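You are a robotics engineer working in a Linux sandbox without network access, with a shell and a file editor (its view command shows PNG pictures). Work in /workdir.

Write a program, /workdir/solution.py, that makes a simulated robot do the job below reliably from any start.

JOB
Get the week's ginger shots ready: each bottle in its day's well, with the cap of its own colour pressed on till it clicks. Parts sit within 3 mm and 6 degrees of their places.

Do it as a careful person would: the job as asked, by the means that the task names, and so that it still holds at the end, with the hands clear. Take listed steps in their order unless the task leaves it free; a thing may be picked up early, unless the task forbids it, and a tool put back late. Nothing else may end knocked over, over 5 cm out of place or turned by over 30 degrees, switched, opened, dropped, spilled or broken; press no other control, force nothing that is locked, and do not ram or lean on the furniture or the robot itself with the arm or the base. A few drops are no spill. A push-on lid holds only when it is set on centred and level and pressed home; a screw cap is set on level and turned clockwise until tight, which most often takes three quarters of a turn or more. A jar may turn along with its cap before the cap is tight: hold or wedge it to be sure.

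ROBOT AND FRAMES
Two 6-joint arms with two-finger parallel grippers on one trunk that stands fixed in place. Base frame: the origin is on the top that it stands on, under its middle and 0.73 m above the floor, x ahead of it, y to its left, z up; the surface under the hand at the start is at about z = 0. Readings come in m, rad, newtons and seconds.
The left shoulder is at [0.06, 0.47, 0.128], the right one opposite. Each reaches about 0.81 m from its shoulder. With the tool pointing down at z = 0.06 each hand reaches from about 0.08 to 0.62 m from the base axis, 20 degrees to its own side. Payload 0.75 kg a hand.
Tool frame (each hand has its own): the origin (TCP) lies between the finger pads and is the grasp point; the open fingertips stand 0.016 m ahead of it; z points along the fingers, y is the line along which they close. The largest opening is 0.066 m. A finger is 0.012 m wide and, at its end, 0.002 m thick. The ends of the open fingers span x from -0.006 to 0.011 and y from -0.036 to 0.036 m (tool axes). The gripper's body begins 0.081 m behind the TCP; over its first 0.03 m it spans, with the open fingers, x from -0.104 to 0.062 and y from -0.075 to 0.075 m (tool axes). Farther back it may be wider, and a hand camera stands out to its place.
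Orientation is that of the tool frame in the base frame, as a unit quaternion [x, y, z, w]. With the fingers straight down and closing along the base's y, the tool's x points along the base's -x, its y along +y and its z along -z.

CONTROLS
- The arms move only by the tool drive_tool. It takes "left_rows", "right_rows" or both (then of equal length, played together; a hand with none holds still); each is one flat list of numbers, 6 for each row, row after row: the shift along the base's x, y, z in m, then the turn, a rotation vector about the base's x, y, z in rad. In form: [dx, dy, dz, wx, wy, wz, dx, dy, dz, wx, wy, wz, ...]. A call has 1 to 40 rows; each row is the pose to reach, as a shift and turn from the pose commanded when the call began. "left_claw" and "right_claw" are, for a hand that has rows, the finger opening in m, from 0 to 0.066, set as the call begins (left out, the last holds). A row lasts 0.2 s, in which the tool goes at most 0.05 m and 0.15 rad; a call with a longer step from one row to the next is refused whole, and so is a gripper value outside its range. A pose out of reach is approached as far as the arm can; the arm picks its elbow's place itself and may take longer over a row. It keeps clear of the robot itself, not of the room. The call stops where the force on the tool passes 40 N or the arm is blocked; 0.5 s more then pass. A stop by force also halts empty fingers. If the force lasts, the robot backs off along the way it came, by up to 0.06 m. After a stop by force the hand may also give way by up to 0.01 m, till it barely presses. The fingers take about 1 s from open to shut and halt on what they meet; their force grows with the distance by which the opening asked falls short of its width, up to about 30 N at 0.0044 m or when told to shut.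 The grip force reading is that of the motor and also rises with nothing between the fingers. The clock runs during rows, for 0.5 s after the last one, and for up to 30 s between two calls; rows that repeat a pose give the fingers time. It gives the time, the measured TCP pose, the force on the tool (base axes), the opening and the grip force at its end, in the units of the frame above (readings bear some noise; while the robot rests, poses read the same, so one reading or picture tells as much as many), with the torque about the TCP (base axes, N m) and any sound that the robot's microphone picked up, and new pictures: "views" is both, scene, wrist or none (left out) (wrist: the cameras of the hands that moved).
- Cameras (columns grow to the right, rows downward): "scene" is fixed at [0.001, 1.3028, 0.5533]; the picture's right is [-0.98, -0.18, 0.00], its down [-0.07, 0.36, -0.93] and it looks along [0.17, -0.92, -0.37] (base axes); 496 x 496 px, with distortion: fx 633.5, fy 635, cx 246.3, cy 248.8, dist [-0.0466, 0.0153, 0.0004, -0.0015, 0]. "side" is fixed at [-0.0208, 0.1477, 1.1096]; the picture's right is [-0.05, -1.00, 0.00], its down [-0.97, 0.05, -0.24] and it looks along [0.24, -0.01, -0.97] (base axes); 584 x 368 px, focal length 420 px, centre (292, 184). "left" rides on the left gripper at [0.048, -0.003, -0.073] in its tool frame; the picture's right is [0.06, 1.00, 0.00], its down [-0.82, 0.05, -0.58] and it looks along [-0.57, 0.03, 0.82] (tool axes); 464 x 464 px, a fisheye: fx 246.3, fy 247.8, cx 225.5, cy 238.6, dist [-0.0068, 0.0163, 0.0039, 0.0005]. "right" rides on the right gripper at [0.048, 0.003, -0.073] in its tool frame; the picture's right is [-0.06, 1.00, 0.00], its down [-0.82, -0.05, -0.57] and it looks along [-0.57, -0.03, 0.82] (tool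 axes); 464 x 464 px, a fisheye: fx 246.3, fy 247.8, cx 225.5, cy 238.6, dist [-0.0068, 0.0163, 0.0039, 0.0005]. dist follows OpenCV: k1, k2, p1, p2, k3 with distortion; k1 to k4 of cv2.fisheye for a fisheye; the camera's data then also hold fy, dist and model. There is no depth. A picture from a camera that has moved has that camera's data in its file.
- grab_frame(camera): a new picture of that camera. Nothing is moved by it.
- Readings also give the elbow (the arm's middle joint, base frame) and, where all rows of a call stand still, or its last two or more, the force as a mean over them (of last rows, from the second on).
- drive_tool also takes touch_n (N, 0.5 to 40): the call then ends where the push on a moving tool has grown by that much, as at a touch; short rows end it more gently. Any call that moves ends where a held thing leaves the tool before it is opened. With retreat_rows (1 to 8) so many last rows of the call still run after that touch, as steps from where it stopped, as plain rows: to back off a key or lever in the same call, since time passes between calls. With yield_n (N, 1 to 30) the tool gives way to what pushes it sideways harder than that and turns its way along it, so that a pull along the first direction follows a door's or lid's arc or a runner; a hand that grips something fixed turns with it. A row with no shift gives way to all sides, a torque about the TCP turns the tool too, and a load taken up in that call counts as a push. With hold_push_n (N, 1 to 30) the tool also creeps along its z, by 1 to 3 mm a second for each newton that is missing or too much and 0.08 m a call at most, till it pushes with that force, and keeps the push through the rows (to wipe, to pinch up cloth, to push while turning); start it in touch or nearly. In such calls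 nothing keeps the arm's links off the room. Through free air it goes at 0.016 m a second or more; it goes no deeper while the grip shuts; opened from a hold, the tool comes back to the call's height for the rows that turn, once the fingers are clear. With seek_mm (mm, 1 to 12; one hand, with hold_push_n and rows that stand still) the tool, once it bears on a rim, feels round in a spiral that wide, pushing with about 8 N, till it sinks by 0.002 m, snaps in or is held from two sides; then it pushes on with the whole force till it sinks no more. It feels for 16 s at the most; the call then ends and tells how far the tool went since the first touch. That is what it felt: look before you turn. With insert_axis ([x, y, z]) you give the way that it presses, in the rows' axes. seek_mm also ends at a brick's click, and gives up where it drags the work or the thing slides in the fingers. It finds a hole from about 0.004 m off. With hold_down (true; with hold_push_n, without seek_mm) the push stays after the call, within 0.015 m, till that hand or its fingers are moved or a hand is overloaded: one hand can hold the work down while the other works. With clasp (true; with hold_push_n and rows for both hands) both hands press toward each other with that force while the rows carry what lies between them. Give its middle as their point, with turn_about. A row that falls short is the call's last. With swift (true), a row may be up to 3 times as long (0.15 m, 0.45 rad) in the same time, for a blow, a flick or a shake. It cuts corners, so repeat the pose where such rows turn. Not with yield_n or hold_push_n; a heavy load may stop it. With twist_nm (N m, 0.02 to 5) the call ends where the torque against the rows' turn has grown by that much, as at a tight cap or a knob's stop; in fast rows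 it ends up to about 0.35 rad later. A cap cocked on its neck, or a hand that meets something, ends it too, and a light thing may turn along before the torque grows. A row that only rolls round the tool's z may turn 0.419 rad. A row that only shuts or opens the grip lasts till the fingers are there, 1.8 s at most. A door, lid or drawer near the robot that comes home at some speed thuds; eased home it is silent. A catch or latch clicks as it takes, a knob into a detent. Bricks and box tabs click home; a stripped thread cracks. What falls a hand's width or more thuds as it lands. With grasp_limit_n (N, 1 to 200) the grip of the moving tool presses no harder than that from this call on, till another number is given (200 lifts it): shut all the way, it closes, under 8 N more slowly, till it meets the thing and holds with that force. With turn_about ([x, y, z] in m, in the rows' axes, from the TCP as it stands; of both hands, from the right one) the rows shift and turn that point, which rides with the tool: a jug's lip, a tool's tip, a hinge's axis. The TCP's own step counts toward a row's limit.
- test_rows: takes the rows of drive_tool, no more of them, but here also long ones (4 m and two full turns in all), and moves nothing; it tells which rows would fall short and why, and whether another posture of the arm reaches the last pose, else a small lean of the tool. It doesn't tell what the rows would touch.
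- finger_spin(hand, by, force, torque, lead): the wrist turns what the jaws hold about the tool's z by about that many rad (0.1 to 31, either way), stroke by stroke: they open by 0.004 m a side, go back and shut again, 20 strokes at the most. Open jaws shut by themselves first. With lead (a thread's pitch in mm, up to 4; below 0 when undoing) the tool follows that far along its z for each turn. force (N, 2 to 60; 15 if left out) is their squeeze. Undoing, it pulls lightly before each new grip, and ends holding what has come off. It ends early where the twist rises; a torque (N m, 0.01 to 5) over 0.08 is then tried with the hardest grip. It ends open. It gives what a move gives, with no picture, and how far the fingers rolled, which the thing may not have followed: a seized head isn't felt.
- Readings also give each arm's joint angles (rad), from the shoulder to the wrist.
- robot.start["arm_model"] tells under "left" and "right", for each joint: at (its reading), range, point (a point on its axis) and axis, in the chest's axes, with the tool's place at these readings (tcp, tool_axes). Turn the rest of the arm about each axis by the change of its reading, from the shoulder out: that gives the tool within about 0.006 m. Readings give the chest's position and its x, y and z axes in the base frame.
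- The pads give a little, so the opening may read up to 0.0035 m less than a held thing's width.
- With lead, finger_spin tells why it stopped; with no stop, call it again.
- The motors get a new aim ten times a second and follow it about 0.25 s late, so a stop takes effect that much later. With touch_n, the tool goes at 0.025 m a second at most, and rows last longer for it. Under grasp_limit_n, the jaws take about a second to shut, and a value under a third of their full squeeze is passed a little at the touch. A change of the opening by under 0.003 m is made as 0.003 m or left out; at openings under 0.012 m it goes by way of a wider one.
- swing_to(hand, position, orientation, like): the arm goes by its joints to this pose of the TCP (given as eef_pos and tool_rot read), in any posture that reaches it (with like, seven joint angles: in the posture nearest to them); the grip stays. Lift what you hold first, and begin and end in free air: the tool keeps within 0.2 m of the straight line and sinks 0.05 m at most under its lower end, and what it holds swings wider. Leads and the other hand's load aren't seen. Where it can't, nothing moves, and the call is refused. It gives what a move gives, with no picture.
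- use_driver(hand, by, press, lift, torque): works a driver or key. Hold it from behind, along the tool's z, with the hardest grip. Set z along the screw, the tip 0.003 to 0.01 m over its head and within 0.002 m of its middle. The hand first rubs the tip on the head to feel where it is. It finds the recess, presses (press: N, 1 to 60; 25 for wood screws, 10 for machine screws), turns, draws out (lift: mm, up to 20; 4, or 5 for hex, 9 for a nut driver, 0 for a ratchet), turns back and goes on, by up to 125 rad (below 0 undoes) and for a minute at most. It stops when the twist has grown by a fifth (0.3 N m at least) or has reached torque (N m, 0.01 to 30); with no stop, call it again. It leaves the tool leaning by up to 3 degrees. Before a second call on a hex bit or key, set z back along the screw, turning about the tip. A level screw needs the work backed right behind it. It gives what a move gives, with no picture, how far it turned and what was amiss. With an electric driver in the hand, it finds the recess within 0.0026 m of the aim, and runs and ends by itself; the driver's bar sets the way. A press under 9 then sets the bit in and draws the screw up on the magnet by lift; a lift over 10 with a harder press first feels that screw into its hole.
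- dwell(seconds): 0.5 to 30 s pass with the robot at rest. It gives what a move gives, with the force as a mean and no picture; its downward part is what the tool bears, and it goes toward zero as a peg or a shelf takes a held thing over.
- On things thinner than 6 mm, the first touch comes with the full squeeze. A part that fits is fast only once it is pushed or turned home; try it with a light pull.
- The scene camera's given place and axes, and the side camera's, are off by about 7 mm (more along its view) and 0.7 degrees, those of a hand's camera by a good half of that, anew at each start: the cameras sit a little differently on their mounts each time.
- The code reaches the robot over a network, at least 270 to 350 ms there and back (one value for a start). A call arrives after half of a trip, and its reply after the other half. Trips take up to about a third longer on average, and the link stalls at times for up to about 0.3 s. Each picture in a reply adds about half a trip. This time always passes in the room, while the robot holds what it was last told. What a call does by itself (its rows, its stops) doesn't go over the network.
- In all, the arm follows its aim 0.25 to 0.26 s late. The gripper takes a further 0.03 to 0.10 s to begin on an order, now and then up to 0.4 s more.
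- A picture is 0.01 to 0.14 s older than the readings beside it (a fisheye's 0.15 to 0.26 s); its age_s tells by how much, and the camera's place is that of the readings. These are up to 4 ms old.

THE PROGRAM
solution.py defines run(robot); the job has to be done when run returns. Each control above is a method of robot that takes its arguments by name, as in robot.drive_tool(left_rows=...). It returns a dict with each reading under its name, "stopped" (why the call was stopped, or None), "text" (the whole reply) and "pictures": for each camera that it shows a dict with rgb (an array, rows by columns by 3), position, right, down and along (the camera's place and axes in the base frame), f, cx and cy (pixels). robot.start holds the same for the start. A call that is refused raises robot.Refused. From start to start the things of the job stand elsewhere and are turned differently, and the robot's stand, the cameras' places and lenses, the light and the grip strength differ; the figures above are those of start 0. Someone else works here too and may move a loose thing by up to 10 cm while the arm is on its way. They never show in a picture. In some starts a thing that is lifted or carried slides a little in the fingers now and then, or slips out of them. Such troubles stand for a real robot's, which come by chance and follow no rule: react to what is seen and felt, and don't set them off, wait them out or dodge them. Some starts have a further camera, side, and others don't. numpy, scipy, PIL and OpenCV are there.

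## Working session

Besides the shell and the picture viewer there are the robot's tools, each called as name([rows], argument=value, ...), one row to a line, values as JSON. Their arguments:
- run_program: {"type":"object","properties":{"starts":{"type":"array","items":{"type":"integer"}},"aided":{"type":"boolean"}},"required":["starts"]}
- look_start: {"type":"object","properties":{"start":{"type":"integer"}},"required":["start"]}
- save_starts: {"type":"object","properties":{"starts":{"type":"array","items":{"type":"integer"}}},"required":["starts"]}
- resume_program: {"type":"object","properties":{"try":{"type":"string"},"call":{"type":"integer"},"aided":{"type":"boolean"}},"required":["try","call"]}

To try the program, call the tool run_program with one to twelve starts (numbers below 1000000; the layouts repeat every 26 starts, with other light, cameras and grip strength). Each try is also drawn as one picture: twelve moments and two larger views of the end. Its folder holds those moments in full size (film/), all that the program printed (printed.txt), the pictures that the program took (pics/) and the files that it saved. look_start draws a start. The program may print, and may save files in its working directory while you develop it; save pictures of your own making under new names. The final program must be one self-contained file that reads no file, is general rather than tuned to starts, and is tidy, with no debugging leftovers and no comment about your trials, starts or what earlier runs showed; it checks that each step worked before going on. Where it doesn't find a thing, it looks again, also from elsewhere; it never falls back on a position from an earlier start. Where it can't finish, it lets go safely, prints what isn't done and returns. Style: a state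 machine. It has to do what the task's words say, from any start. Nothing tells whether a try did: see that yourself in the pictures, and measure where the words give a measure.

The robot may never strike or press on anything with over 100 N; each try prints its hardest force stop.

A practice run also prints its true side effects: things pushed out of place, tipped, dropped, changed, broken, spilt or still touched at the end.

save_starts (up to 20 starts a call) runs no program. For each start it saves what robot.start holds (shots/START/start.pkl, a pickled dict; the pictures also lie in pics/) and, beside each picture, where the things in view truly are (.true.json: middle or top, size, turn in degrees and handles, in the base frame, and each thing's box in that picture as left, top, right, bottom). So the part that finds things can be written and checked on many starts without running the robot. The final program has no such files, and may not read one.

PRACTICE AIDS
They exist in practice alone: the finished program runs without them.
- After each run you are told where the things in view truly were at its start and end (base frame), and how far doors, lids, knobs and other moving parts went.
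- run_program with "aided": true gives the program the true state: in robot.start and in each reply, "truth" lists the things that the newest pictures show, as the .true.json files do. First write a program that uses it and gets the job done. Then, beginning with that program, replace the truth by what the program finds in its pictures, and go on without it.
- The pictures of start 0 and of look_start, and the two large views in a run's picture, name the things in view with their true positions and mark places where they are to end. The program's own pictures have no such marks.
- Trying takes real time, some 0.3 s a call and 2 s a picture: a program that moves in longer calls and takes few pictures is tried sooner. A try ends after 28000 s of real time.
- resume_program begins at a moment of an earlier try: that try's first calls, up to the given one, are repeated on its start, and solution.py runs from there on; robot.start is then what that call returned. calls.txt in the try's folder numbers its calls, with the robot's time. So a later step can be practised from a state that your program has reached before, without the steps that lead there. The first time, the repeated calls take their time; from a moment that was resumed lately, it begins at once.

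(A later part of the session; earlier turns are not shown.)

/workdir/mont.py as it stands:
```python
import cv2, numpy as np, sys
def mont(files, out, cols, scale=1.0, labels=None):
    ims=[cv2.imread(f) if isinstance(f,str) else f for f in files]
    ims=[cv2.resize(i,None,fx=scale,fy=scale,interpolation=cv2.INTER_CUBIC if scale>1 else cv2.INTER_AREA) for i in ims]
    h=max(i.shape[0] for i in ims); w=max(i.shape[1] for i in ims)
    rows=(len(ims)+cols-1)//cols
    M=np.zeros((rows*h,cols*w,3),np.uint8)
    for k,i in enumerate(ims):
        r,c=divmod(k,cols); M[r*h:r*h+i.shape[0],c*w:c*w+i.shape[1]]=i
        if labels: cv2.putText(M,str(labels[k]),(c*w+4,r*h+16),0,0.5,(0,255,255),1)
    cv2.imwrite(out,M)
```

View /workdir/v/a.png

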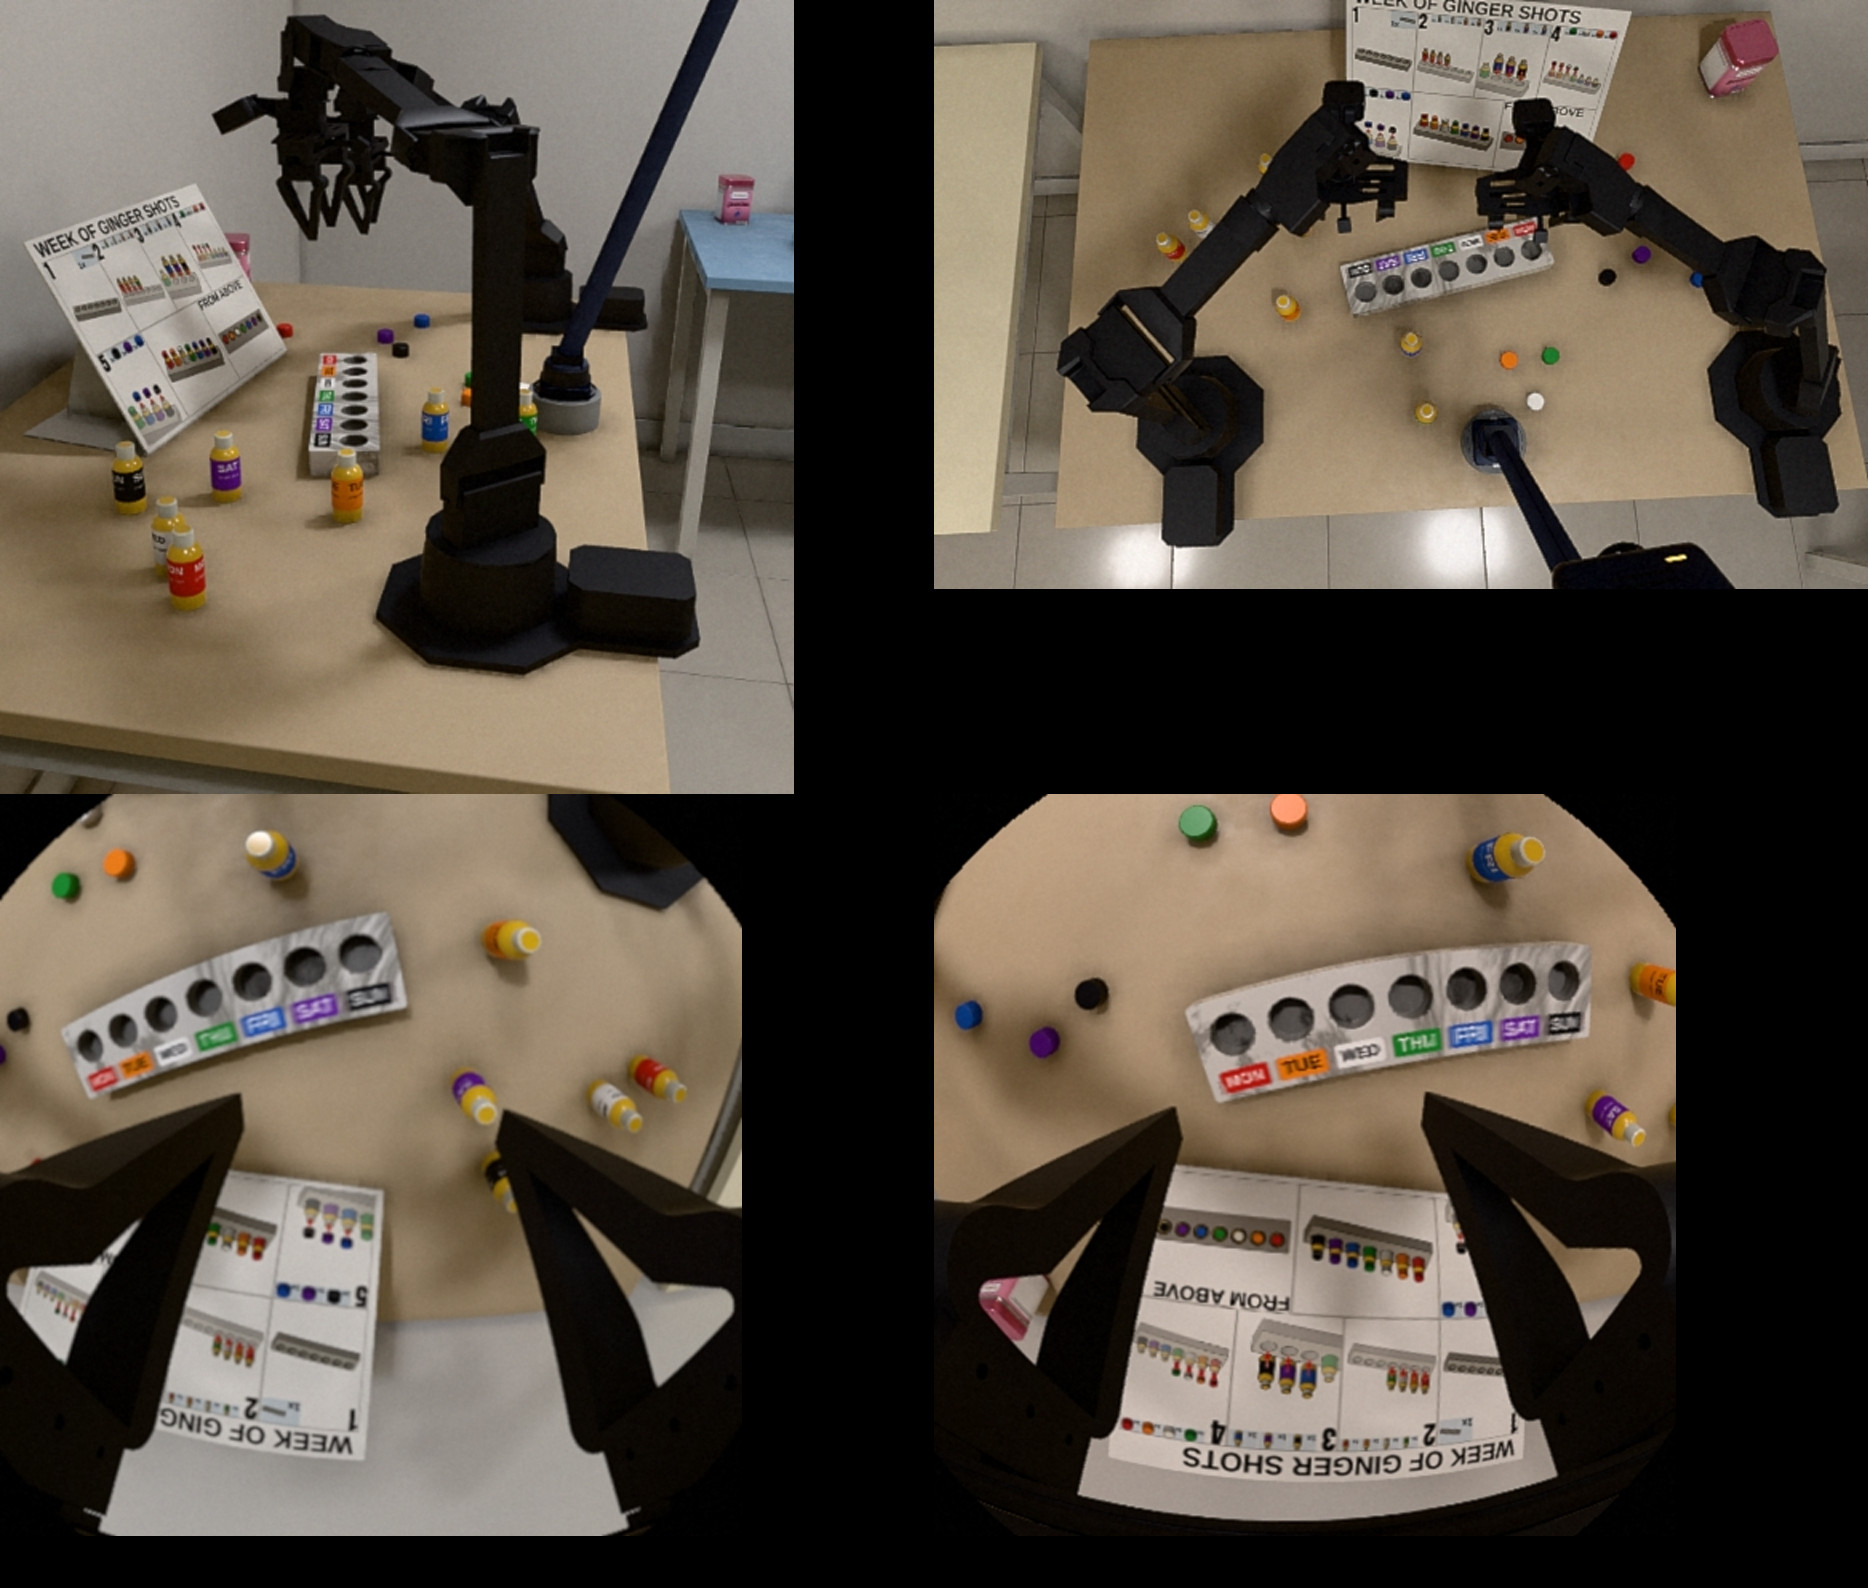

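View /workdir/v/b.png

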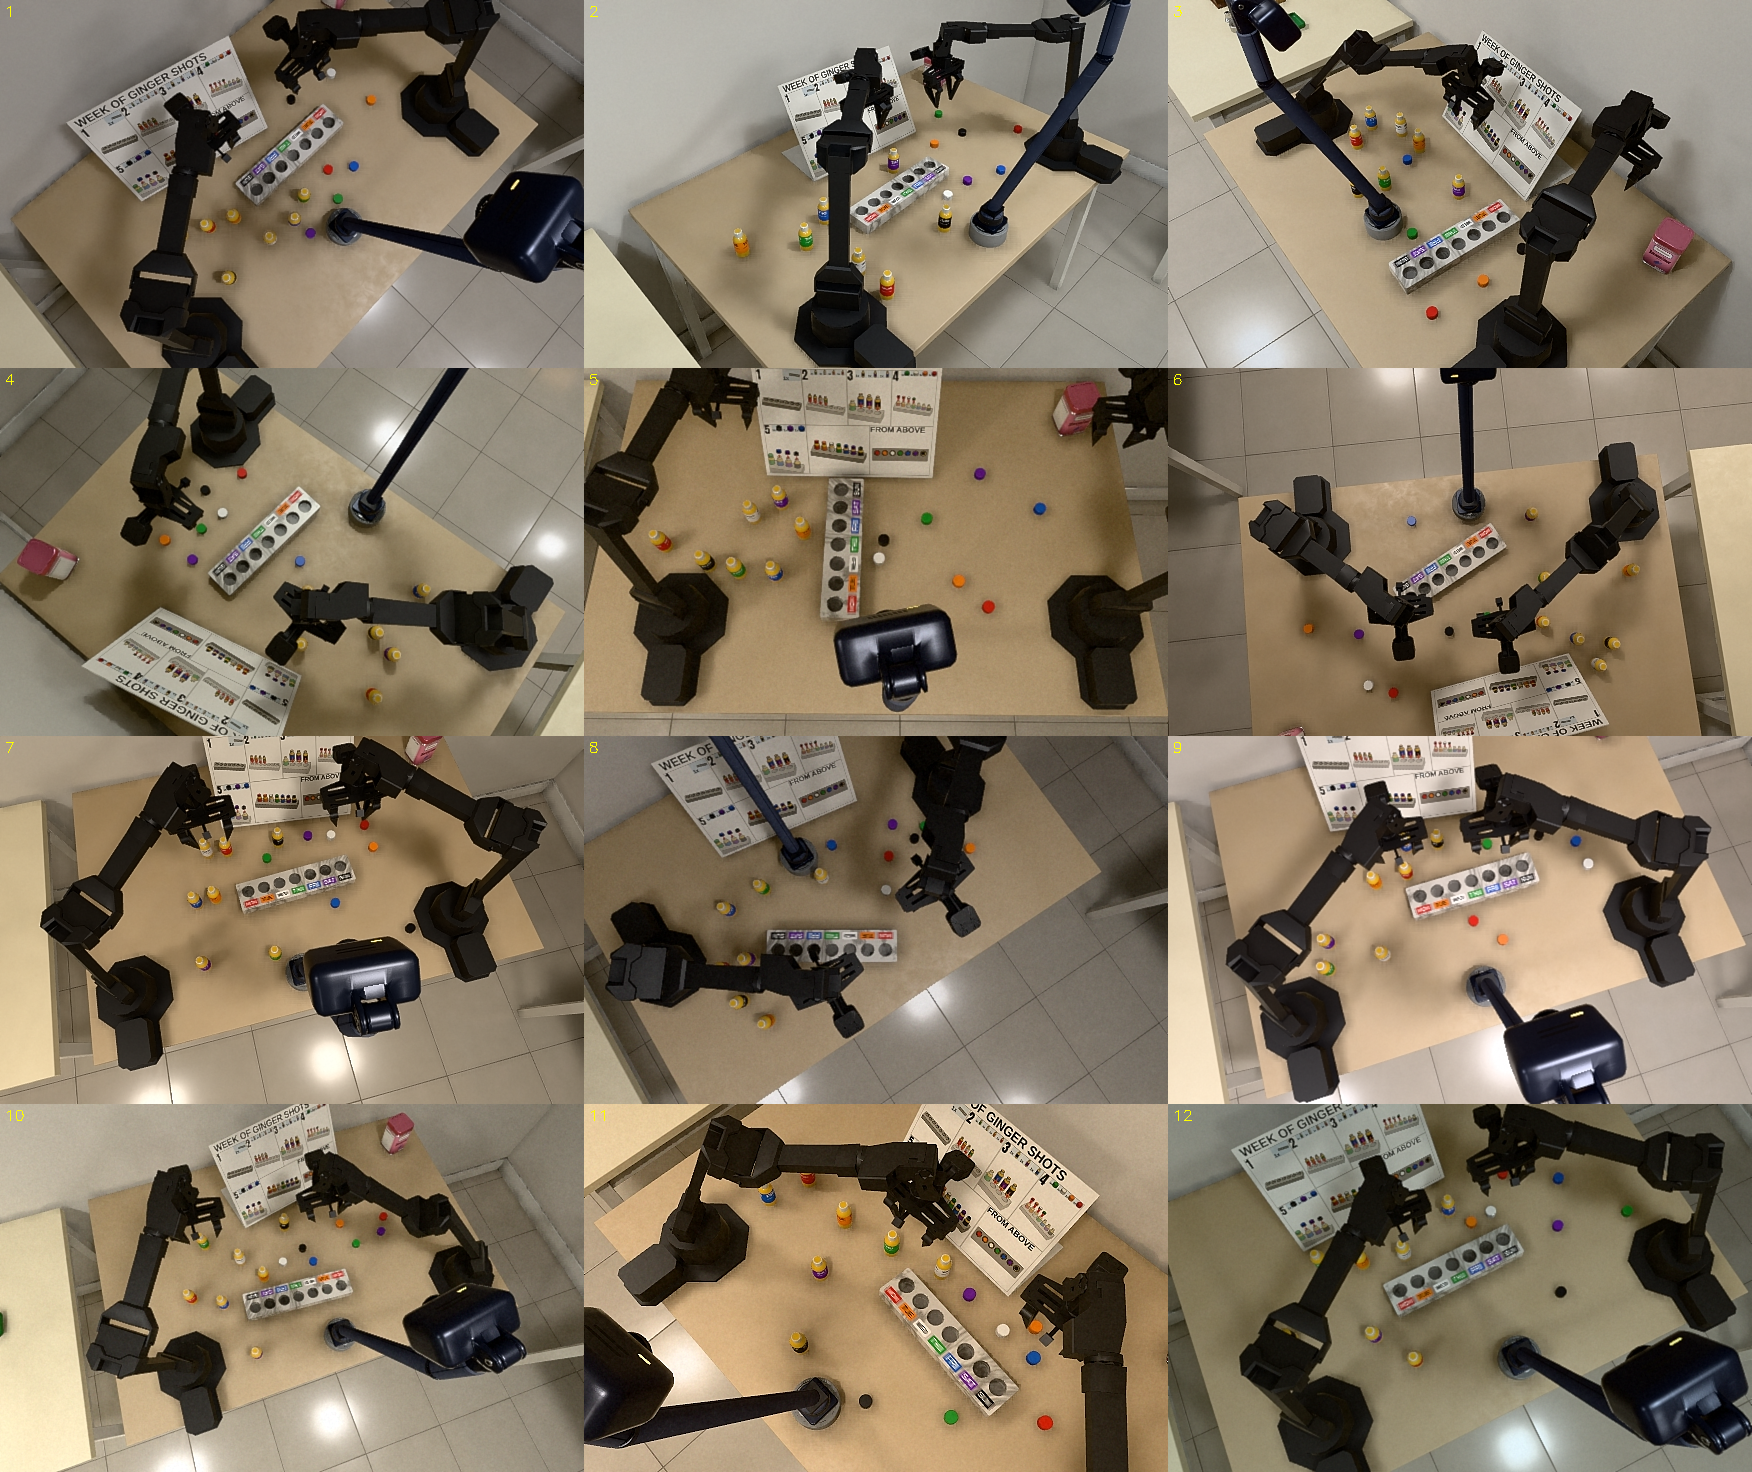

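```bash
cd /workdir; cat > tr.py <<'E'
import json,glob,pickle
import numpy as np
def truth(s):
    T={}
    for f in glob.glob(f'/workdir/shots/{s}/pics/*.true.json'):
        for t in json.load(open(f))['things']: T[t['name']]=t
    return T
def start(s): return pickle.load(open(f'/workdir/shots/{s}/start.pkl','rb'))
E
python3 - <<'E'
from tr import *
names=set()
for s in range(40):
    T=truth(s); st=start(s); names|=set(T)
    m=T['marble shot stand'];l=T.get('leaflet',{'centre':[0,0],'yaw':None})
    b=np.array([t['centre'] for n,t in T.items() if 'shot bottle' in n]);c=np.array([t['centre'] for n,t in T.items() if 'cap' in n])
    print(s,len(T),m['centre'][:2],m['yaw'],'leaf',l['centre'][:2],l['yaw'],'b',b.min(0)[:2],b.max(0)[:2],'c',c.min(0)[:2],c.max(0)[:2], np.round(st['pictures']['scene']['position'],2),np.round(st['pictures']['side']['position'],2))
print(names)
E
python3 - <<'E'
import sys; sys.path.insert(0,'/workdir')
from tr import *
import matplotlib; matplotlib.use('Agg')
E
```

```text
0 16 [0.293, 0.055] 102.0 leaf [0.577, -0.003] -99.0 b [0.05  0.104] [0.479 0.518] c [ 0.061 -0.377] [ 0.477 -0.039] [0.   1.3  0.55] [-0.02  0.15  1.11]
1 16 [0.254, -0.044] 90.0 leaf [0.505, 0.127] -102.0 b [0.111 0.018] [0.301 0.335] c [ 0.054 -0.342] [0.381 0.077] [ 0.25 -0.84  0.43] [0.   0.2  1.05]
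2 16 [0.269, 0.058] -89.0 leaf [0.576, -0.025] -95.0 b [ 0.048 -0.018] [0.405 0.506] c [ 0.131 -0.478] [ 0.475 -0.039] [ 0.4  -0.95  0.34] [-0.48  0.88  0.98]
3 16 [0.105, -0.178] 176.0 leaf [0.459, 0.021] -94.0 b [ 0.004 -0.046] [0.238 0.34 ] c [-0.055 -0.347] [0.321 0.149] [ 0.22 -0.86  0.52] [-0.33 -0.74  1.12]
4 16 [0.244, -0.169] -7.0 leaf [0.61, -0.056] -77.0 b [0.085 0.01 ] [0.409 0.326] c [ 0.126 -0.402] [ 0.414 -0.059] [ 0.26 -0.94  0.37] [0.41 0.05 1.08]
5 16 [0.226, 0.105] -1.0 leaf [0, 0] None b [0.158 0.202] [0.347 0.533] c [ 0.084 -0.375] [0.431 0.02 ] [-0.49 -0.64  0.5 ] [-0.2   0.02  1.12]
6 16 [0.186, -0.077] -62.0 leaf [0.601, 0.052] -81.0 b [0.054 0.177] [0.513 0.453] c [ 0.032 -0.51 ] [0.531 0.019] [-0.06 -1.29  0.58] [ 0.31 -0.06  1.52]
7 16 [0.266, -0.046] -87.0 leaf [0.589, -0.085] -97.0 b [ 0.07  -0.028] [0.441 0.264] c [ 0.051 -0.338] [0.422 0.019] [0.23 0.84 0.46] [-0.16  0.07  1.03]
8 15 [0.261, -0.056] -123.0 leaf [0, 0] None b [ 0.02  -0.339] [0.335 0.023] c [0.015 0.095] [0.239 0.42 ] [0.65 0.8  0.33] [0.38 0.   1.06]
9 16 [0.267, -0.05] -90.0 leaf [0.611, 0.063] -99.0 b [0.158 0.004] [0.435 0.377] c [ 0.105 -0.524] [ 0.376 -0.024] [0.21 0.85 0.47] [-0.06  0.08  1.11]
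10 16 [0.169, 0.082] 86.0 leaf [0.613, -0.007] -77.0 b [0.029 0.041] [0.45  0.415] c [ 0.269 -0.31 ] [0.376 0.09 ] [ 0.28 -0.81  0.46] [-0.13  0.21  1.03]
11 16 [0.289, -0.091] -95.0 leaf [0.576, 0.085] -93.0 b [0.057 0.026] [0.404 0.452] c [ 0.076 -0.35 ] [ 0.455 -0.056] [0.54 0.86 0.45] [-0.02 -0.19  1.03]
12 16 [0.265, 0.044] -88.0 leaf [0.597, 0.171] -85.0 b [ 0.102 -0.013] [0.429 0.476] c [ 0.102 -0.436] [ 0.46  -0.053] [-0.74  0.82  0.52] [-0.07  0.18  1.08]
13 16 [0.284, -0.006] 108.0 leaf [0.571, 0.007] -88.0 b [0.095 0.216] [0.43 0.42] c [ 0.011 -0.458] [0.415 0.032] [0.56 1.22 0.5 ] [-0.24 -0.26  1.47]
14 16 [0.097, -0.192] 180.0 leaf [0.589, 0.066] -88.0 b [ 0.148 -0.105] [0.331 0.329] c [ 0.064 -0.354] [ 0.474 -0.152] [0.67 1.06 0.63] [-0.03 -0.04  1.08]
15 16 [0.204, -0.107] -90.0 leaf [0.564, -0.06] -85.0 b [ 0.012 -0.044] [0.323 0.384] c [ 0.001 -0.461] [ 0.403 -0.02 ] [-0.7  -1.31  0.88] [-0.14 -0.15  1.07]
16 16 [0.183, 0.038] -71.0 leaf [0.601, -0.099] -96.0 b [ 0.173 -0.002] [0.527 0.352] c [ 0.106 -0.454] [ 0.442 -0.176] [0.02 1.16 0.57] [-0.11  0.1   1.42]
17 16 [0.297, -0.073] 137.0 leaf [0.598, 0.03] -95.0 b [0.142 0.139] [0.429 0.424] c [ 0.158 -0.43 ] [ 0.427 -0.258] [ 0.55 -0.85  0.34] [-0.25 -0.02  1.38]
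18 16 [0.272, 0.066] -89.0 leaf [0.622, 0.081] -97.0 b [0.093 0.082] [0.447 0.537] c [ 0.068 -0.401] [ 0.416 -0.017] [-0.57 -0.53  0.48] [-0.1   0.31  1.13]
19 16 [0.249, -0.112] 96.0 leaf [0.602, -0.068] -89.0 b [ 0.106 -0.027] [0.445 0.402] c [ 0.004 -0.456] [ 0.421 -0.121] [-0.23 -1.21  0.57] [ 0.05 -0.01  1.15]
20 16 [0.203, 0.053] -92.0 leaf [0.586, 0.062] -90.0 b [0.13  0.181] [0.398 0.546] c [ 0.115 -0.427] [0.428 0.081] [-0.5   1.08  0.65] [ 0.46 -0.21  1.47]
21 16 [0.255, -0.079] -89.0 leaf [0.622, -0.009] -89.0 b [ 0.043 -0.041] [0.478 0.385] c [ 0.151 -0.522] [ 0.444 -0.103] [ 0.06 -0.94  0.55] [-0.11 -0.11  1.45]
22 16 [0.258, -0.049] -89.0 leaf [0.598, -0.114] -91.0 b [ 0.123 -0.01 ] [0.394 0.288] c [ 0.031 -0.524] [ 0.435 -0.064] [ 0.67 -0.92  0.33] [-0.07 -0.23  1.04]
23 16 [0.145, 0.115] -102.0 leaf [0, 0] None b [0.147 0.014] [0.407 0.491] c [ 0.258 -0.384] [0.444 0.128] [-0.06  0.91  0.48] [-0.18  0.08  1.08]
24 16 [0.329, -0.161] 86.0 leaf [0.582, -0.059] -93.0 b [0.249 0.045] [0.438 0.448] c [ 0.087 -0.405] [ 0.435 -0.076] [ 0.49 -0.86  0.36] [-0.1   0.31  1.37]
25 16 [0.16, 0.002] -89.0 leaf [0.484, 0.087] -95.0 b [ 0.058 -0.065] [0.379 0.374] c [-0.029 -0.427] [ 0.322 -0.094] [-0.47 -0.66  0.42] [-0.25 -0.19  1.38]
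26 16 [0.293, 0.054] 102.0 leaf [0.577, -0.003] -99.0 b [0.05  0.104] [0.479 0.518] c [ 0.061 -0.377] [ 0.477 -0.039] [-0.27  1.19  0.65] [-0.06  0.21  1.09]
27 16 [0.254, -0.044] 90.0 leaf [0.505, 0.127] -102.0 b [0.111 0.018] [0.301 0.335] c [ 0.054 -0.342] [0.381 0.077] [ 0.2  -0.84  0.43] [-0.15 -0.03  1.02]
28 16 [0.269, 0.058] -89.0 leaf [0.576, -0.025] -95.0 b [ 0.048 -0.018] [0.405 0.506] c [ 0.131 -0.478] [ 0.475 -0.039] [ 0.48 -0.92  0.39] [-0.04  0.05  1.16]
29 16 [0.105, -0.178] 176.0 leaf [0.459, 0.021] -94.0 b [ 0.004 -0.046] [0.238 0.34 ] c [-0.055 -0.347] [0.321 0.149] [-0.52 -0.6   0.41] [-0.08 -0.22  1.03]
30 16 [0.244, -0.169] -7.0 leaf [0.61, -0.056] -77.0 b [0.084 0.01 ] [0.409 0.326] c [ 0.126 -0.402] [ 0.414 -0.059] [-0.78  0.59  0.42] [0.   0.11 1.04]
31 16 [0.226, 0.105] -1.0 leaf [0, 0] None b [0.158 0.202] [0.347 0.533] c [ 0.084 -0.375] [0.431 0.02 ] [ 0.59 -0.85  0.38] [-0.06 -0.1   1.15]
32 16 [0.186, -0.077] -62.0 leaf [0.601, 0.052] -81.0 b [0.054 0.177] [0.513 0.453] c [ 0.032 -0.51 ] [0.531 0.019] [-0.22 -1.24  0.62] [-0.12  0.12  1.48]
33 16 [0.266, -0.046] -87.0 leaf [0.589, -0.085] -97.0 b [ 0.07  -0.028] [0.441 0.264] c [ 0.051 -0.338] [0.422 0.019] [-0.35  0.63  0.53] [-0.12 -0.18  1.04]
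34 15 [0.261, -0.056] -123.0 leaf [0, 0] None b [ 0.02  -0.339] [0.335 0.023] c [0.015 0.095] [0.239 0.42 ] [0.85 0.63 0.37] [ 0.51 -0.    1.39]
35 16 [0.267, -0.05] -90.0 leaf [0.611, 0.063] -99.0 b [0.159 0.004] [0.435 0.376] c [ 0.105 -0.524] [ 0.376 -0.024] [0.09 0.84 0.49] [0.01 0.05 1.13]
36 16 [0.169, 0.082] 86.0 leaf [0.613, -0.007] -77.0 b [0.029 0.041] [0.449 0.415] c [ 0.269 -0.31 ] [0.376 0.09 ] [ 0.23 -0.82  0.44] [-0.1   0.24  1.04]
37 16 [0.289, -0.091] -95.0 leaf [0.576, 0.085] -93.0 b [0.057 0.026] [0.404 0.452] c [ 0.076 -0.35 ] [ 0.455 -0.056] [-0.62 -0.79  0.6 ] [0.45 0.14 1.42]
38 16 [0.265, 0.044] -88.0 leaf [0.597, 0.171] -85.0 b [ 0.102 -0.013] [0.429 0.476] c [ 0.102 -0.436] [ 0.46  -0.053] [-0.66  0.86  0.62] [0.05 0.04 1.12]
39 16 [0.284, -0.006] 108.0 leaf [0, 0] None b [0.095 0.216] [0.43 0.42] c [ 0.011 -0.458] [0.415 0.032] [0.28 0.92 0.45] [-0.31 -0.22  1.52]
{'black bottle cap', 'green bottle cap', 'orange shot bottle', 'white shot bottle', 'blue bottle cap', 'purple bottle cap', 'leaflet', 'red bottle cap', 'lid', 'marble shot stand', 'green shot bottle', 'blue shot bottle', 'black shot bottle', 'white bottle cap', 'red shot bottle', 'orange bottle cap', 'purple shot bottle'}Traceback (most recent call last):
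  File "<stdin>", line 3, in <module>
ModuleNotFoundError: No module named 'matplotlib'
```

```bash
cd /workdir; cat > lay.py <<'E'
from tr import *
from mont import mont
import cv2
COL=dict(red=(0,0,255),orange=(0,140,255),white=(255,255,255),green=(0,170,0),blue=(255,80,0),purple=(160,0,130),black=(0,0,0))
ims=[]
for s in range(26):
    T=truth(s); T.update(truth(s+26) if s<14 else {}); st=start(s)
    S=330
    im=np.full((330,460,3),170,np.uint8)
    P=lambda x,y:(int(230-y*S),int(270-x*S))
    for y in (.47,-.47):
        cv2.circle(im,P(.06,y),int(.1*S),(60,60,60),-1); cv2.circle(im,P(.06,y),int(.6*S),(120,120,120),1)
    cv2.circle(im,P(0,0),int(.04*S),(100,60,60),-1)
    for n,t in T.items():
        x,y,_=t['centre']
        if 'bottle' in n:
            c=COL[n.split()[0]]
            if 'cap' in n: cv2.circle(im,P(x,y),4,c,-1)
            else: cv2.circle(im,P(x,y),7,(0,220,255),-1); cv2.circle(im,P(x,y),4,c,-1)
        else:
            a=np.radians(t['yaw']);u=np.array([np.cos(a),np.sin(a)]);v=np.array([-u[1],u[0]])
            pts=[P(*(np.array([x,y])+i*u*t['size'][0]/2+j*v*t['size'][1]/2)) for i,j in((1,1),(1,-1),(-1,-1),(-1,1))]
            cv2.polylines(im,[np.array(pts)],True,(255,255,255) if 'stand' in n else (0,0,120),1)
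            if 'stand' in n: cv2.circle(im,P(*(np.array([x,y])-u*.145)),3,(0,0,255),-1)
            if n=='lid': print(s,t)
    for h in('left','right'): cv2.drawMarker(im,P(*st[h+'_eef_pos'][:2]),(255,0,255),0,8)
    ims.append(im)
    print(s,st['left_eef_pos'],st['right_eef_pos'],st['left_tool_rot'],st['arm_model']['left']['point'][1],st['chest position'], {c:p['rgb'].shape[:2] for c,p in st['pictures'].items()}, st['pictures']['left']['f'])
mont(ims,'v/a.png',5,0.85,list(range(26)))
E
python3 lay.py; pip list 2>/dev/null; which gcc g++ cc
```

```text
0 [0.293, 0.1992, 0.309] [0.2848, -0.0372, 0.2628] [0.001, 1.0, 0.008, -0.007] [0.06, 0.47, 0.0] [0.0, -0.0, 0.1281] {'scene': (496, 496), 'right': (464, 464), 'left': (464, 464), 'side': (368, 584)} 246.3
1 [0.3279, 0.1304, 0.2206] [0.317, -0.1534, 0.2215] [0.003, 1.0, 0.01, -0.007] [0.06, 0.47, 0.0] [0.0, 0.0, 0.128] {'scene': (496, 496), 'right': (464, 464), 'left': (464, 464), 'side': (368, 584)} 246.3
2 [0.3303, 0.1238, 0.2434] [0.3151, -0.1613, 0.2217] [0.003, 1.0, 0.009, -0.007] [0.06, 0.47, 0.0] [0.0, 0.0001, 0.1279] {'scene': (496, 496), 'right': (464, 464), 'left': (464, 464), 'side': (368, 584)} 246.3
3 [0.2871, 0.0091, 0.2196] [0.3867, -0.3876, 0.274] [0.005, 1.0, 0.01, -0.005] [0.06, 0.47, 0.0] [0.0, -0.0001, 0.1279] {'scene': (496, 496), 'right': (464, 464), 'left': (464, 464), 'side': (368, 584)} 246.3
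4 [0.349, 0.0503, 0.2193] [0.3457, -0.3203, 0.223] [0.004, 1.0, 0.01, -0.007] [0.06, 0.47, 0.0] [-0.0001, 0.0, 0.1281] {'scene': (496, 496), 'right': (464, 464), 'left': (464, 464), 'side': (368, 584)} 246.3
5 {'name': 'lid', 'centre': [0.59, -0.48, 0.107], 'size': [0.082, 0.082, 0.018], 'yaw': -78.0, 'tilt': 0, 'foot_top_z': [0.098, 0.116]}
5 [0.4326, 0.3383, 0.2218] [0.3945, -0.4715, 0.2148] [0.002, 1.0, 0.003, -0.01] [0.06, 0.47, 0.0] [-0.0, 0.0002, 0.1279] {'scene': (496, 496), 'right': (464, 464), 'left': (464, 464), 'side': (368, 584)} 246.3
6 [0.3509, 0.035, 0.2194] [0.2955, -0.1947, 0.2612] [0.003, 1.0, 0.01, -0.006] [0.06, 0.47, 0.0] [0.0001, 0.0001, 0.1278] {'scene': (496, 496), 'right': (464, 464), 'left': (464, 464), 'side': (368, 584)} 246.3
7 [0.3217, 0.1476, 0.2737] [0.3023, -0.183, 0.2633] [0.001, 1.0, 0.008, -0.007] [0.06, 0.47, 0.0] [0.0, -0.0, 0.1278] {'scene': (496, 496), 'right': (464, 464), 'left': (464, 464), 'side': (368, 584)} 246.3
8 [0.3001, 0.1883, 0.2874] [0.3413, -0.0842, 0.2198] [0.002, 1.0, 0.008, -0.007] [0.06, 0.47, 0.0] [-0.0001, -0.0, 0.1282] {'scene': (496, 496), 'right': (464, 464), 'left': (464, 464), 'side': (368, 584)} 246.3
9 [0.3324, 0.1189, 0.2202] [0.2723, -0.0966, 0.2693] [0.003, 1.0, 0.008, -0.007] [0.06, 0.47, 0.0] [0.0, 0.0001, 0.1282] {'scene': (496, 496), 'right': (464, 464), 'left': (464, 464), 'side': (368, 584)} 246.3
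10 [0.2997, 0.2928, 0.3242] [0.286, -0.0319, 0.2667] [0.0, 1.0, 0.005, -0.007] [0.06, 0.47, 0.0] [0.0001, 0.0, 0.1281] {'scene': (496, 496), 'right': (464, 464), 'left': (464, 464), 'side': (368, 584)} 246.3
11 [0.3432, 0.0782, 0.2197] [0.3499, -0.2275, 0.2424] [0.004, 1.0, 0.009, -0.008] [0.06, 0.47, 0.0] [-0.0, 0.0, 0.1278] {'scene': (496, 496), 'right': (464, 464), 'left': (464, 464), 'side': (368, 584)} 246.3
12 [0.3242, 0.1406, 0.2201] [0.3361, -0.1039, 0.2193] [0.003, 1.0, 0.009, -0.007] [0.06, 0.47, 0.0] [-0.0001, 0.0, 0.128] {'scene': (496, 496), 'right': (464, 464), 'left': (464, 464), 'side': (368, 584)} 246.3
13 {'name': 'lid', 'centre': [0.59, -0.53, 0.107], 'size': [0.082, 0.082, 0.018], 'yaw': -78.0, 'tilt': 0, 'foot_top_z': [0.098, 0.116]}
13 [0.2991, 0.2929, 0.3109] [0.2864, -0.024, 0.2201] [0.0, 1.0, 0.006, -0.009] [0.06, 0.47, 0.0] [0.0, -0.0, 0.1281] {'scene': (496, 496), 'right': (464, 464), 'left': (464, 464), 'side': (368, 584)} 246.3
14 [0.2879, 0.0091, 0.2195] [0.3302, -0.2565, 0.2788] [0.004, 1.0, 0.011, -0.005] [0.06, 0.47, 0.0] [0.0, 0.0002, 0.1281] {'scene': (496, 496), 'right': (464, 464), 'left': (464, 464), 'side': (368, 584)} 246.3
15 [0.3327, 0.1175, 0.22] [0.3184, -0.1495, 0.2205] [0.003, 1.0, 0.009, -0.006] [0.06, 0.47, 0.0] [0.0001, -0.0, 0.1284] {'scene': (496, 496), 'right': (464, 464), 'left': (464, 464), 'side': (368, 584)} 246.3
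16 [0.3518, 0.2257, 0.2222] [0.3325, -0.114, 0.2207] [0.001, 1.0, 0.007, -0.007] [0.06, 0.47, 0.0] [-0.0, -0.0002, 0.1281] {'scene': (496, 496), 'right': (464, 464), 'left': (464, 464), 'side': (368, 584)} 246.3
17 [0.2869, 0.0164, 0.2201] [0.3414, -0.3356, 0.3001] [0.004, 1.0, 0.01, -0.005] [0.06, 0.47, 0.0] [-0.0001, -0.0002, 0.1279] {'scene': (496, 496), 'right': (464, 464), 'left': (464, 464), 'side': (368, 584)} 246.3
18 [0.2817, 0.0658, 0.275] [0.3444, -0.2362, 0.2554] [0.002, 1.0, 0.01, -0.005] [0.06, 0.47, 0.0] [-0.0001, -0.0001, 0.1279] {'scene': (496, 496), 'right': (464, 464), 'left': (464, 464), 'side': (368, 584)} 246.3
19 [0.2877, -0.0011, 0.219] [0.3779, -0.3237, 0.2636] [0.004, 1.0, 0.011, -0.005] [0.06, 0.47, 0.0] [0.0001, 0.0001, 0.128] {'scene': (496, 496), 'right': (464, 464), 'left': (464, 464), 'side': (368, 584)} 246.3
20 [0.3229, 0.1419, 0.2207] [0.3239, -0.1377, 0.2209] [0.003, 1.0, 0.01, -0.008] [0.06, 0.47, 0.0] [-0.0001, 0.0001, 0.128] {'scene': (496, 496), 'right': (464, 464), 'left': (464, 464), 'side': (368, 584)} 246.3
21 [0.3474, 0.0587, 0.219] [0.336, -0.2495, 0.2733] [0.004, 1.0, 0.009, -0.007] [0.06, 0.47, 0.0] [-0.0, 0.0001, 0.1281] {'scene': (496, 496), 'right': (464, 464), 'left': (464, 464), 'side': (368, 584)} 246.3
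22 [0.349, 0.049, 0.2189] [0.2861, -0.2087, 0.2993] [0.004, 1.0, 0.01, -0.006] [0.06, 0.47, 0.0] [-0.0001, -0.0, 0.1281] {'scene': (496, 496), 'right': (464, 464), 'left': (464, 464), 'side': (368, 584)} 246.3
23 {'name': 'lid', 'centre': [0.64, -0.48, 0.107], 'size': [0.082, 0.082, 0.018], 'yaw': -78.0, 'tilt': 0, 'foot_top_z': [0.098, 0.116]}
23 [0.2685, 0.322, 0.3462] [0.3947, -0.4695, 0.2023] [-0.001, 1.0, 0.005, -0.007] [0.06, 0.47, 0.0] [0.0001, -0.0, 0.1281] {'scene': (496, 496), 'right': (464, 464), 'left': (464, 464), 'side': (368, 584)} 246.3
24 [0.3445, 0.0754, 0.2201] [0.2792, -0.2175, 0.2972] [0.003, 1.0, 0.009, -0.007] [0.06, 0.47, 0.0] [-0.0001, -0.0001, 0.128] {'scene': (496, 496), 'right': (464, 464), 'left': (464, 464), 'side': (368, 584)} 246.3
25 [0.35, 0.0401, 0.2181] [0.2833, -0.213, 0.3079] [0.003, 1.0, 0.01, -0.007] [0.06, 0.47, 0.0] [0.0001, 0.0, 0.128] {'scene': (496, 496), 'right': (464, 464), 'left': (464, 464), 'side': (368, 584)} 246.3which: no gcc in (/usr/local/sbin:/usr/local/bin:/usr/sbin:/usr/bin:/sbin:/bin)
which: no g++ in (/usr/local/sbin:/usr/local/bin:/usr/sbin:/usr/bin:/sbin:/bin)
which: no cc in (/usr/local/sbin:/usr/local/bin:/usr/sbin:/usr/bin:/sbin:/bin)
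```

View /workdir/v/a.png

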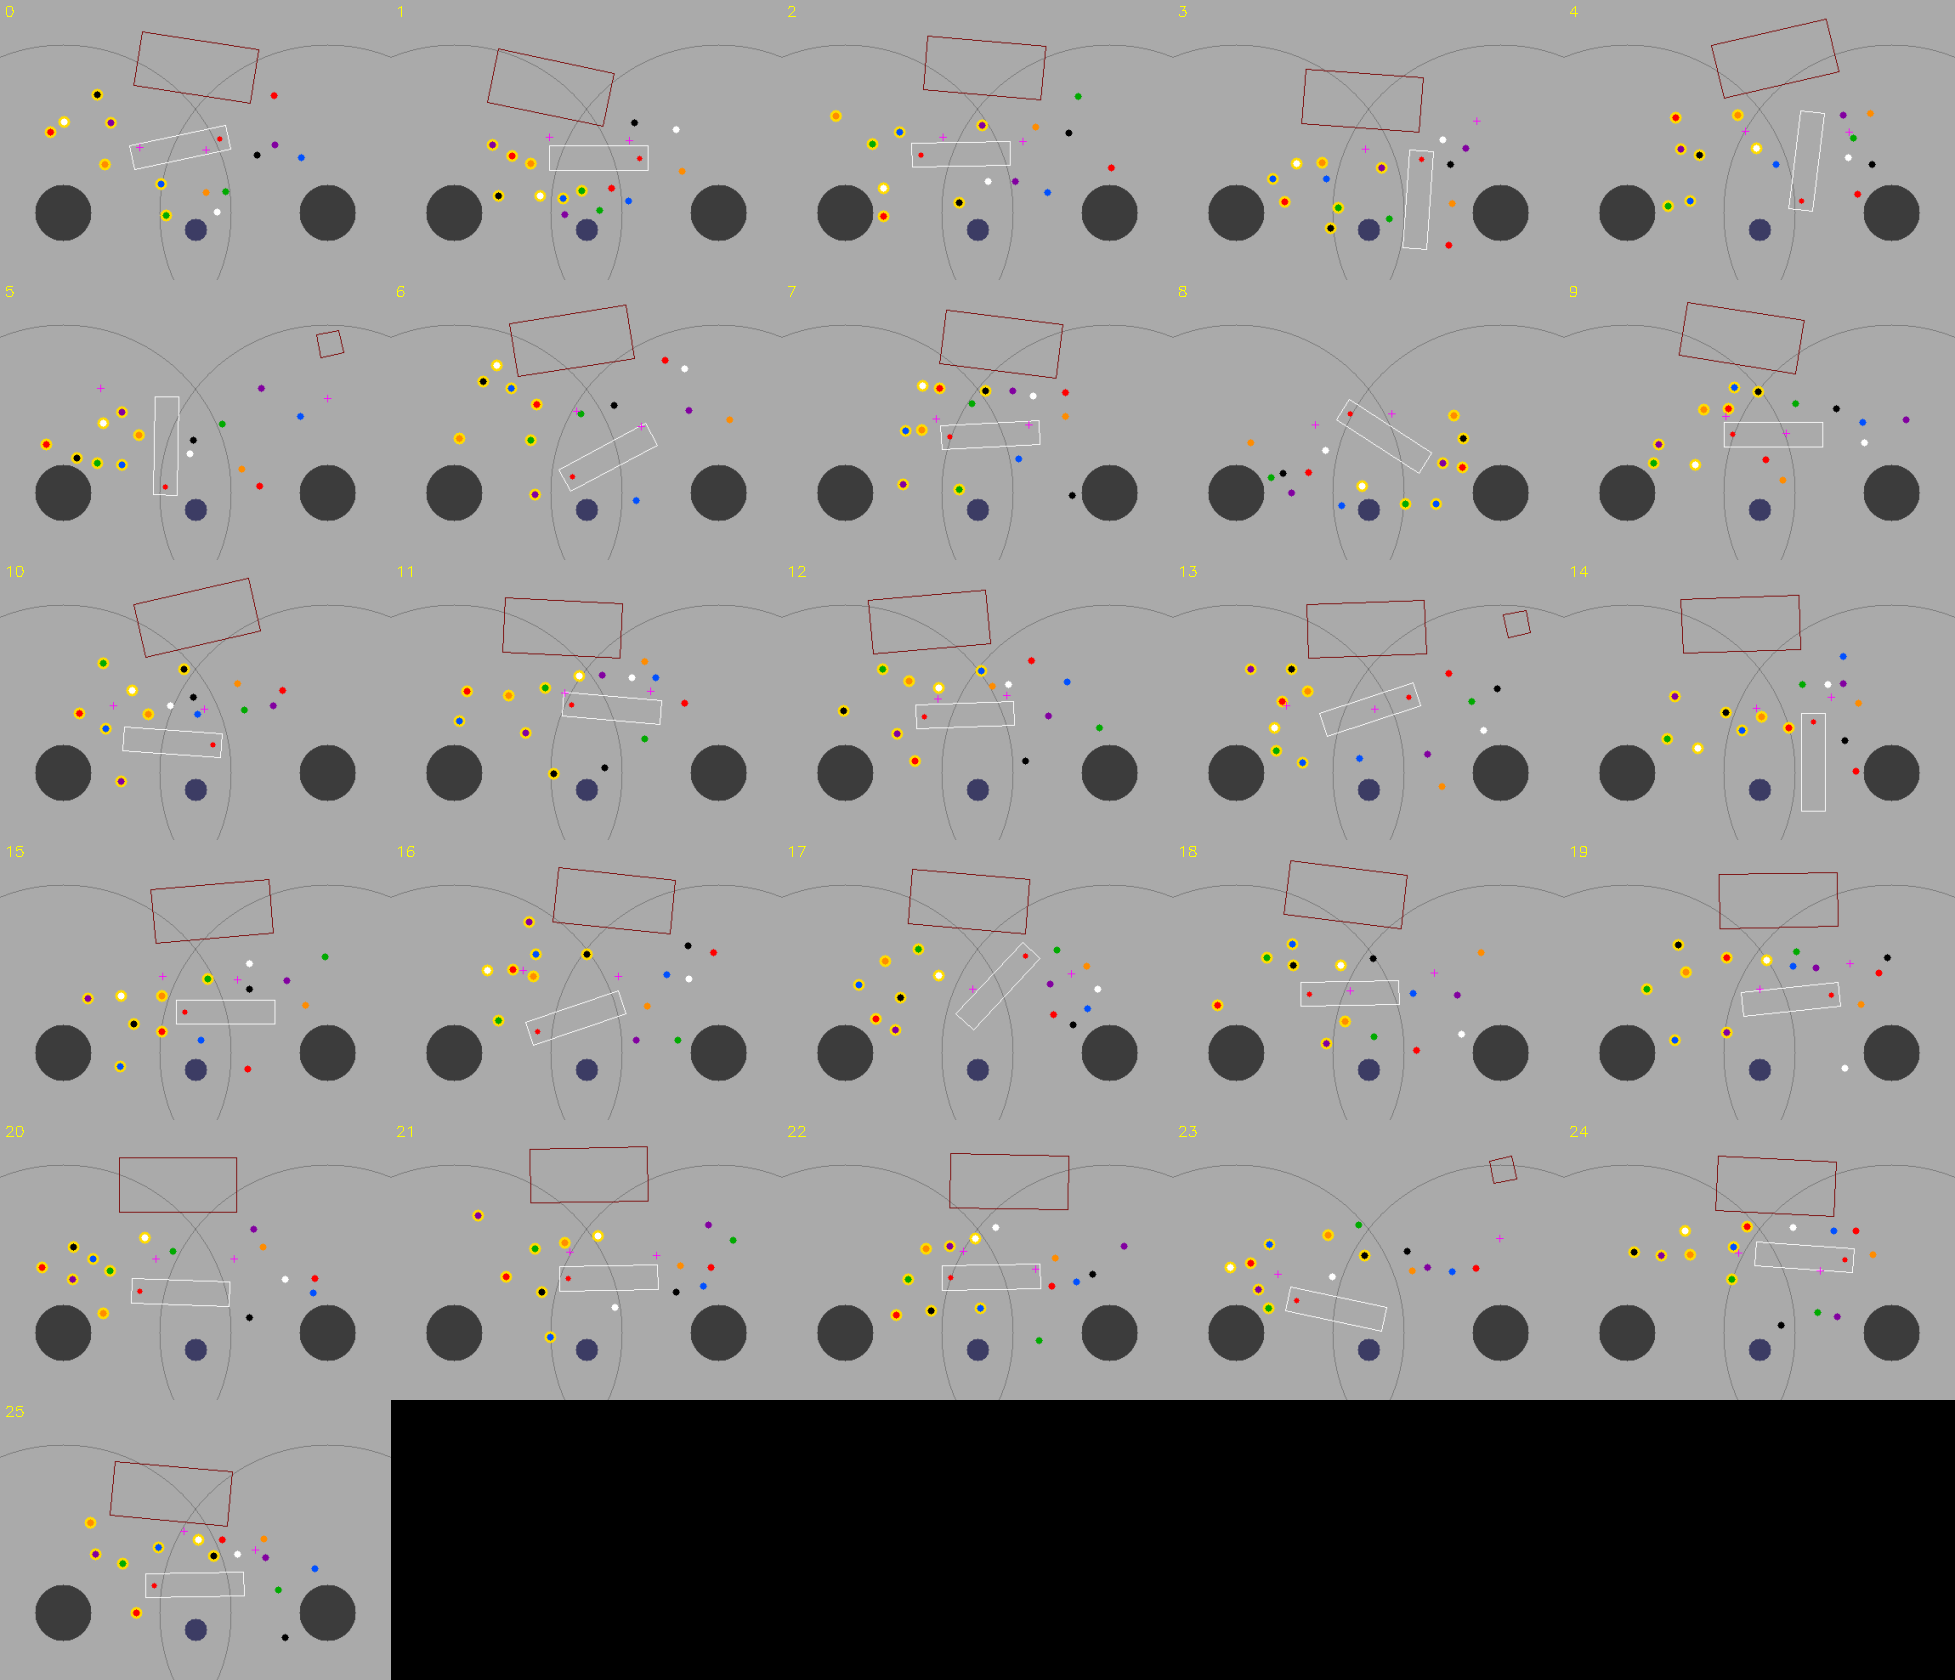

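```bash
cd /workdir; cat > kin.py <<'E'
import numpy as np
from scipy.spatial.transform import Rotation as Rot
def rv(v): return Rot.from_rotvec(v).as_matrix()
def fk(m,q,chest=np.array([0,0,.128])):
    R=np.eye(3);t=np.zeros(3);pts=[];axs=[]
    for i in range(7):
        a=np.array(m['axis'][i]);p=np.array(m['point'][i])
        pts.append(R@p+t+chest);axs.append(R@a)
        if not a.any(): continue
        r=rv(a/np.linalg.norm(a)*(q[i]-m['at'][i]))
        t=t+R@(p-r@p);R=R@r
    return R@np.array(m['tcp'])+t+chest,R@np.array(m['tool_axes']).T,np.array(pts),np.array(axs)
E
python3 - <<'E'
from tr import *; from kin import *
np.set_printoptions(precision=4,suppress=True)
st=start(0)
for h in('left','right'):
    m=st['arm_model'][h]
    p,R,pts,axs=fk(m,np.zeros(7)); print(h,p,'\n',R,'\n',pts,'\n',axs)
    for s in (1,5,23):
        s2=start(s); p,R,_,_=fk(m,s2[h+'_joint angles']); print(p-s2[h+'_eef_pos'],np.degrees(Rot.from_matrix(R@Rot.from_quat(s2[h+'_tool_rot']).as_matrix().T).as_rotvec()))
import cv2
from mont import mont
a=cv2.imread('shots/5/pics/000_side.png')[0:130,160:380]
b=cv2.imread('shots/0/pics/000_right.png')[220:440,100:400][::-1,::-1]
c=cv2.imread('shots/0/pics/000_scene.png')[230:400,50:300]
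mont([cv2.resize(a,None,fx=1.4,fy=1.4),b,c],'v/a.png',2,3)
E
```

```text
left [0.1195 0.47   0.9277] 
 [[ 1.      0.0008 -0.0006]
 [-0.0007  1.      0.    ]
 [ 0.0006  0.      1.    ]] 
 [[0.06   0.47   0.08  ]
 [0.06   0.47   0.128 ]
 [0.06   0.47   0.128 ]
 [0.1196 0.47   0.428 ]
 [0.1195 0.47   0.628 ]
 [0.1195 0.47   0.728 ]
 [0.1195 0.47   0.8328]] 
 [[ 0.      0.     -1.    ]
 [-0.0001  1.      0.    ]
 [ 0.      0.      0.    ]
 [-0.0001  1.      0.    ]
 [-0.0001 -0.     -1.0001]
 [-0.      1.      0.    ]
 [-0.0002 -0.     -1.    ]]
[ 0.0002 -0.0003  0.0001] [-0.0616 -0.134  -0.0027]
[ 0.     -0.0001 -0.0002] [0.0862 0.0286 0.1037]
[-0.0002 -0.0004  0.    ] [-0.0432  0.0815 -0.1113]
right [ 0.1195 -0.47    0.9278] 
 [[ 1.     -0.0007 -0.0007]
 [ 0.0007  1.     -0.    ]
 [ 0.0008  0.      1.    ]] 
 [[ 0.06   -0.47    0.08  ]
 [ 0.06   -0.47    0.128 ]
 [ 0.06   -0.47    0.128 ]
 [ 0.1195 -0.47    0.4281]
 [ 0.1195 -0.47    0.628 ]
 [ 0.1196 -0.47    0.728 ]
 [ 0.1195 -0.47    0.8328]] 
 [[ 0.      0.      1.    ]
 [ 0.      1.      0.    ]
 [ 0.      0.      0.    ]
 [ 0.      1.      0.    ]
 [-0.0001 -0.      1.    ]
 [ 0.0001  1.      0.    ]
 [ 0.     -0.0001  1.    ]]
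[-0.     -0.0001  0.0005] [ 0.1304 -0.0544  0.0695]
[-0.0001  0.0002 -0.0007] [ 0.0046  0.1534 -0.0545]
[0.0001 0.0001 0.0001] [-0.0033 -0.1329  0.0184]
```

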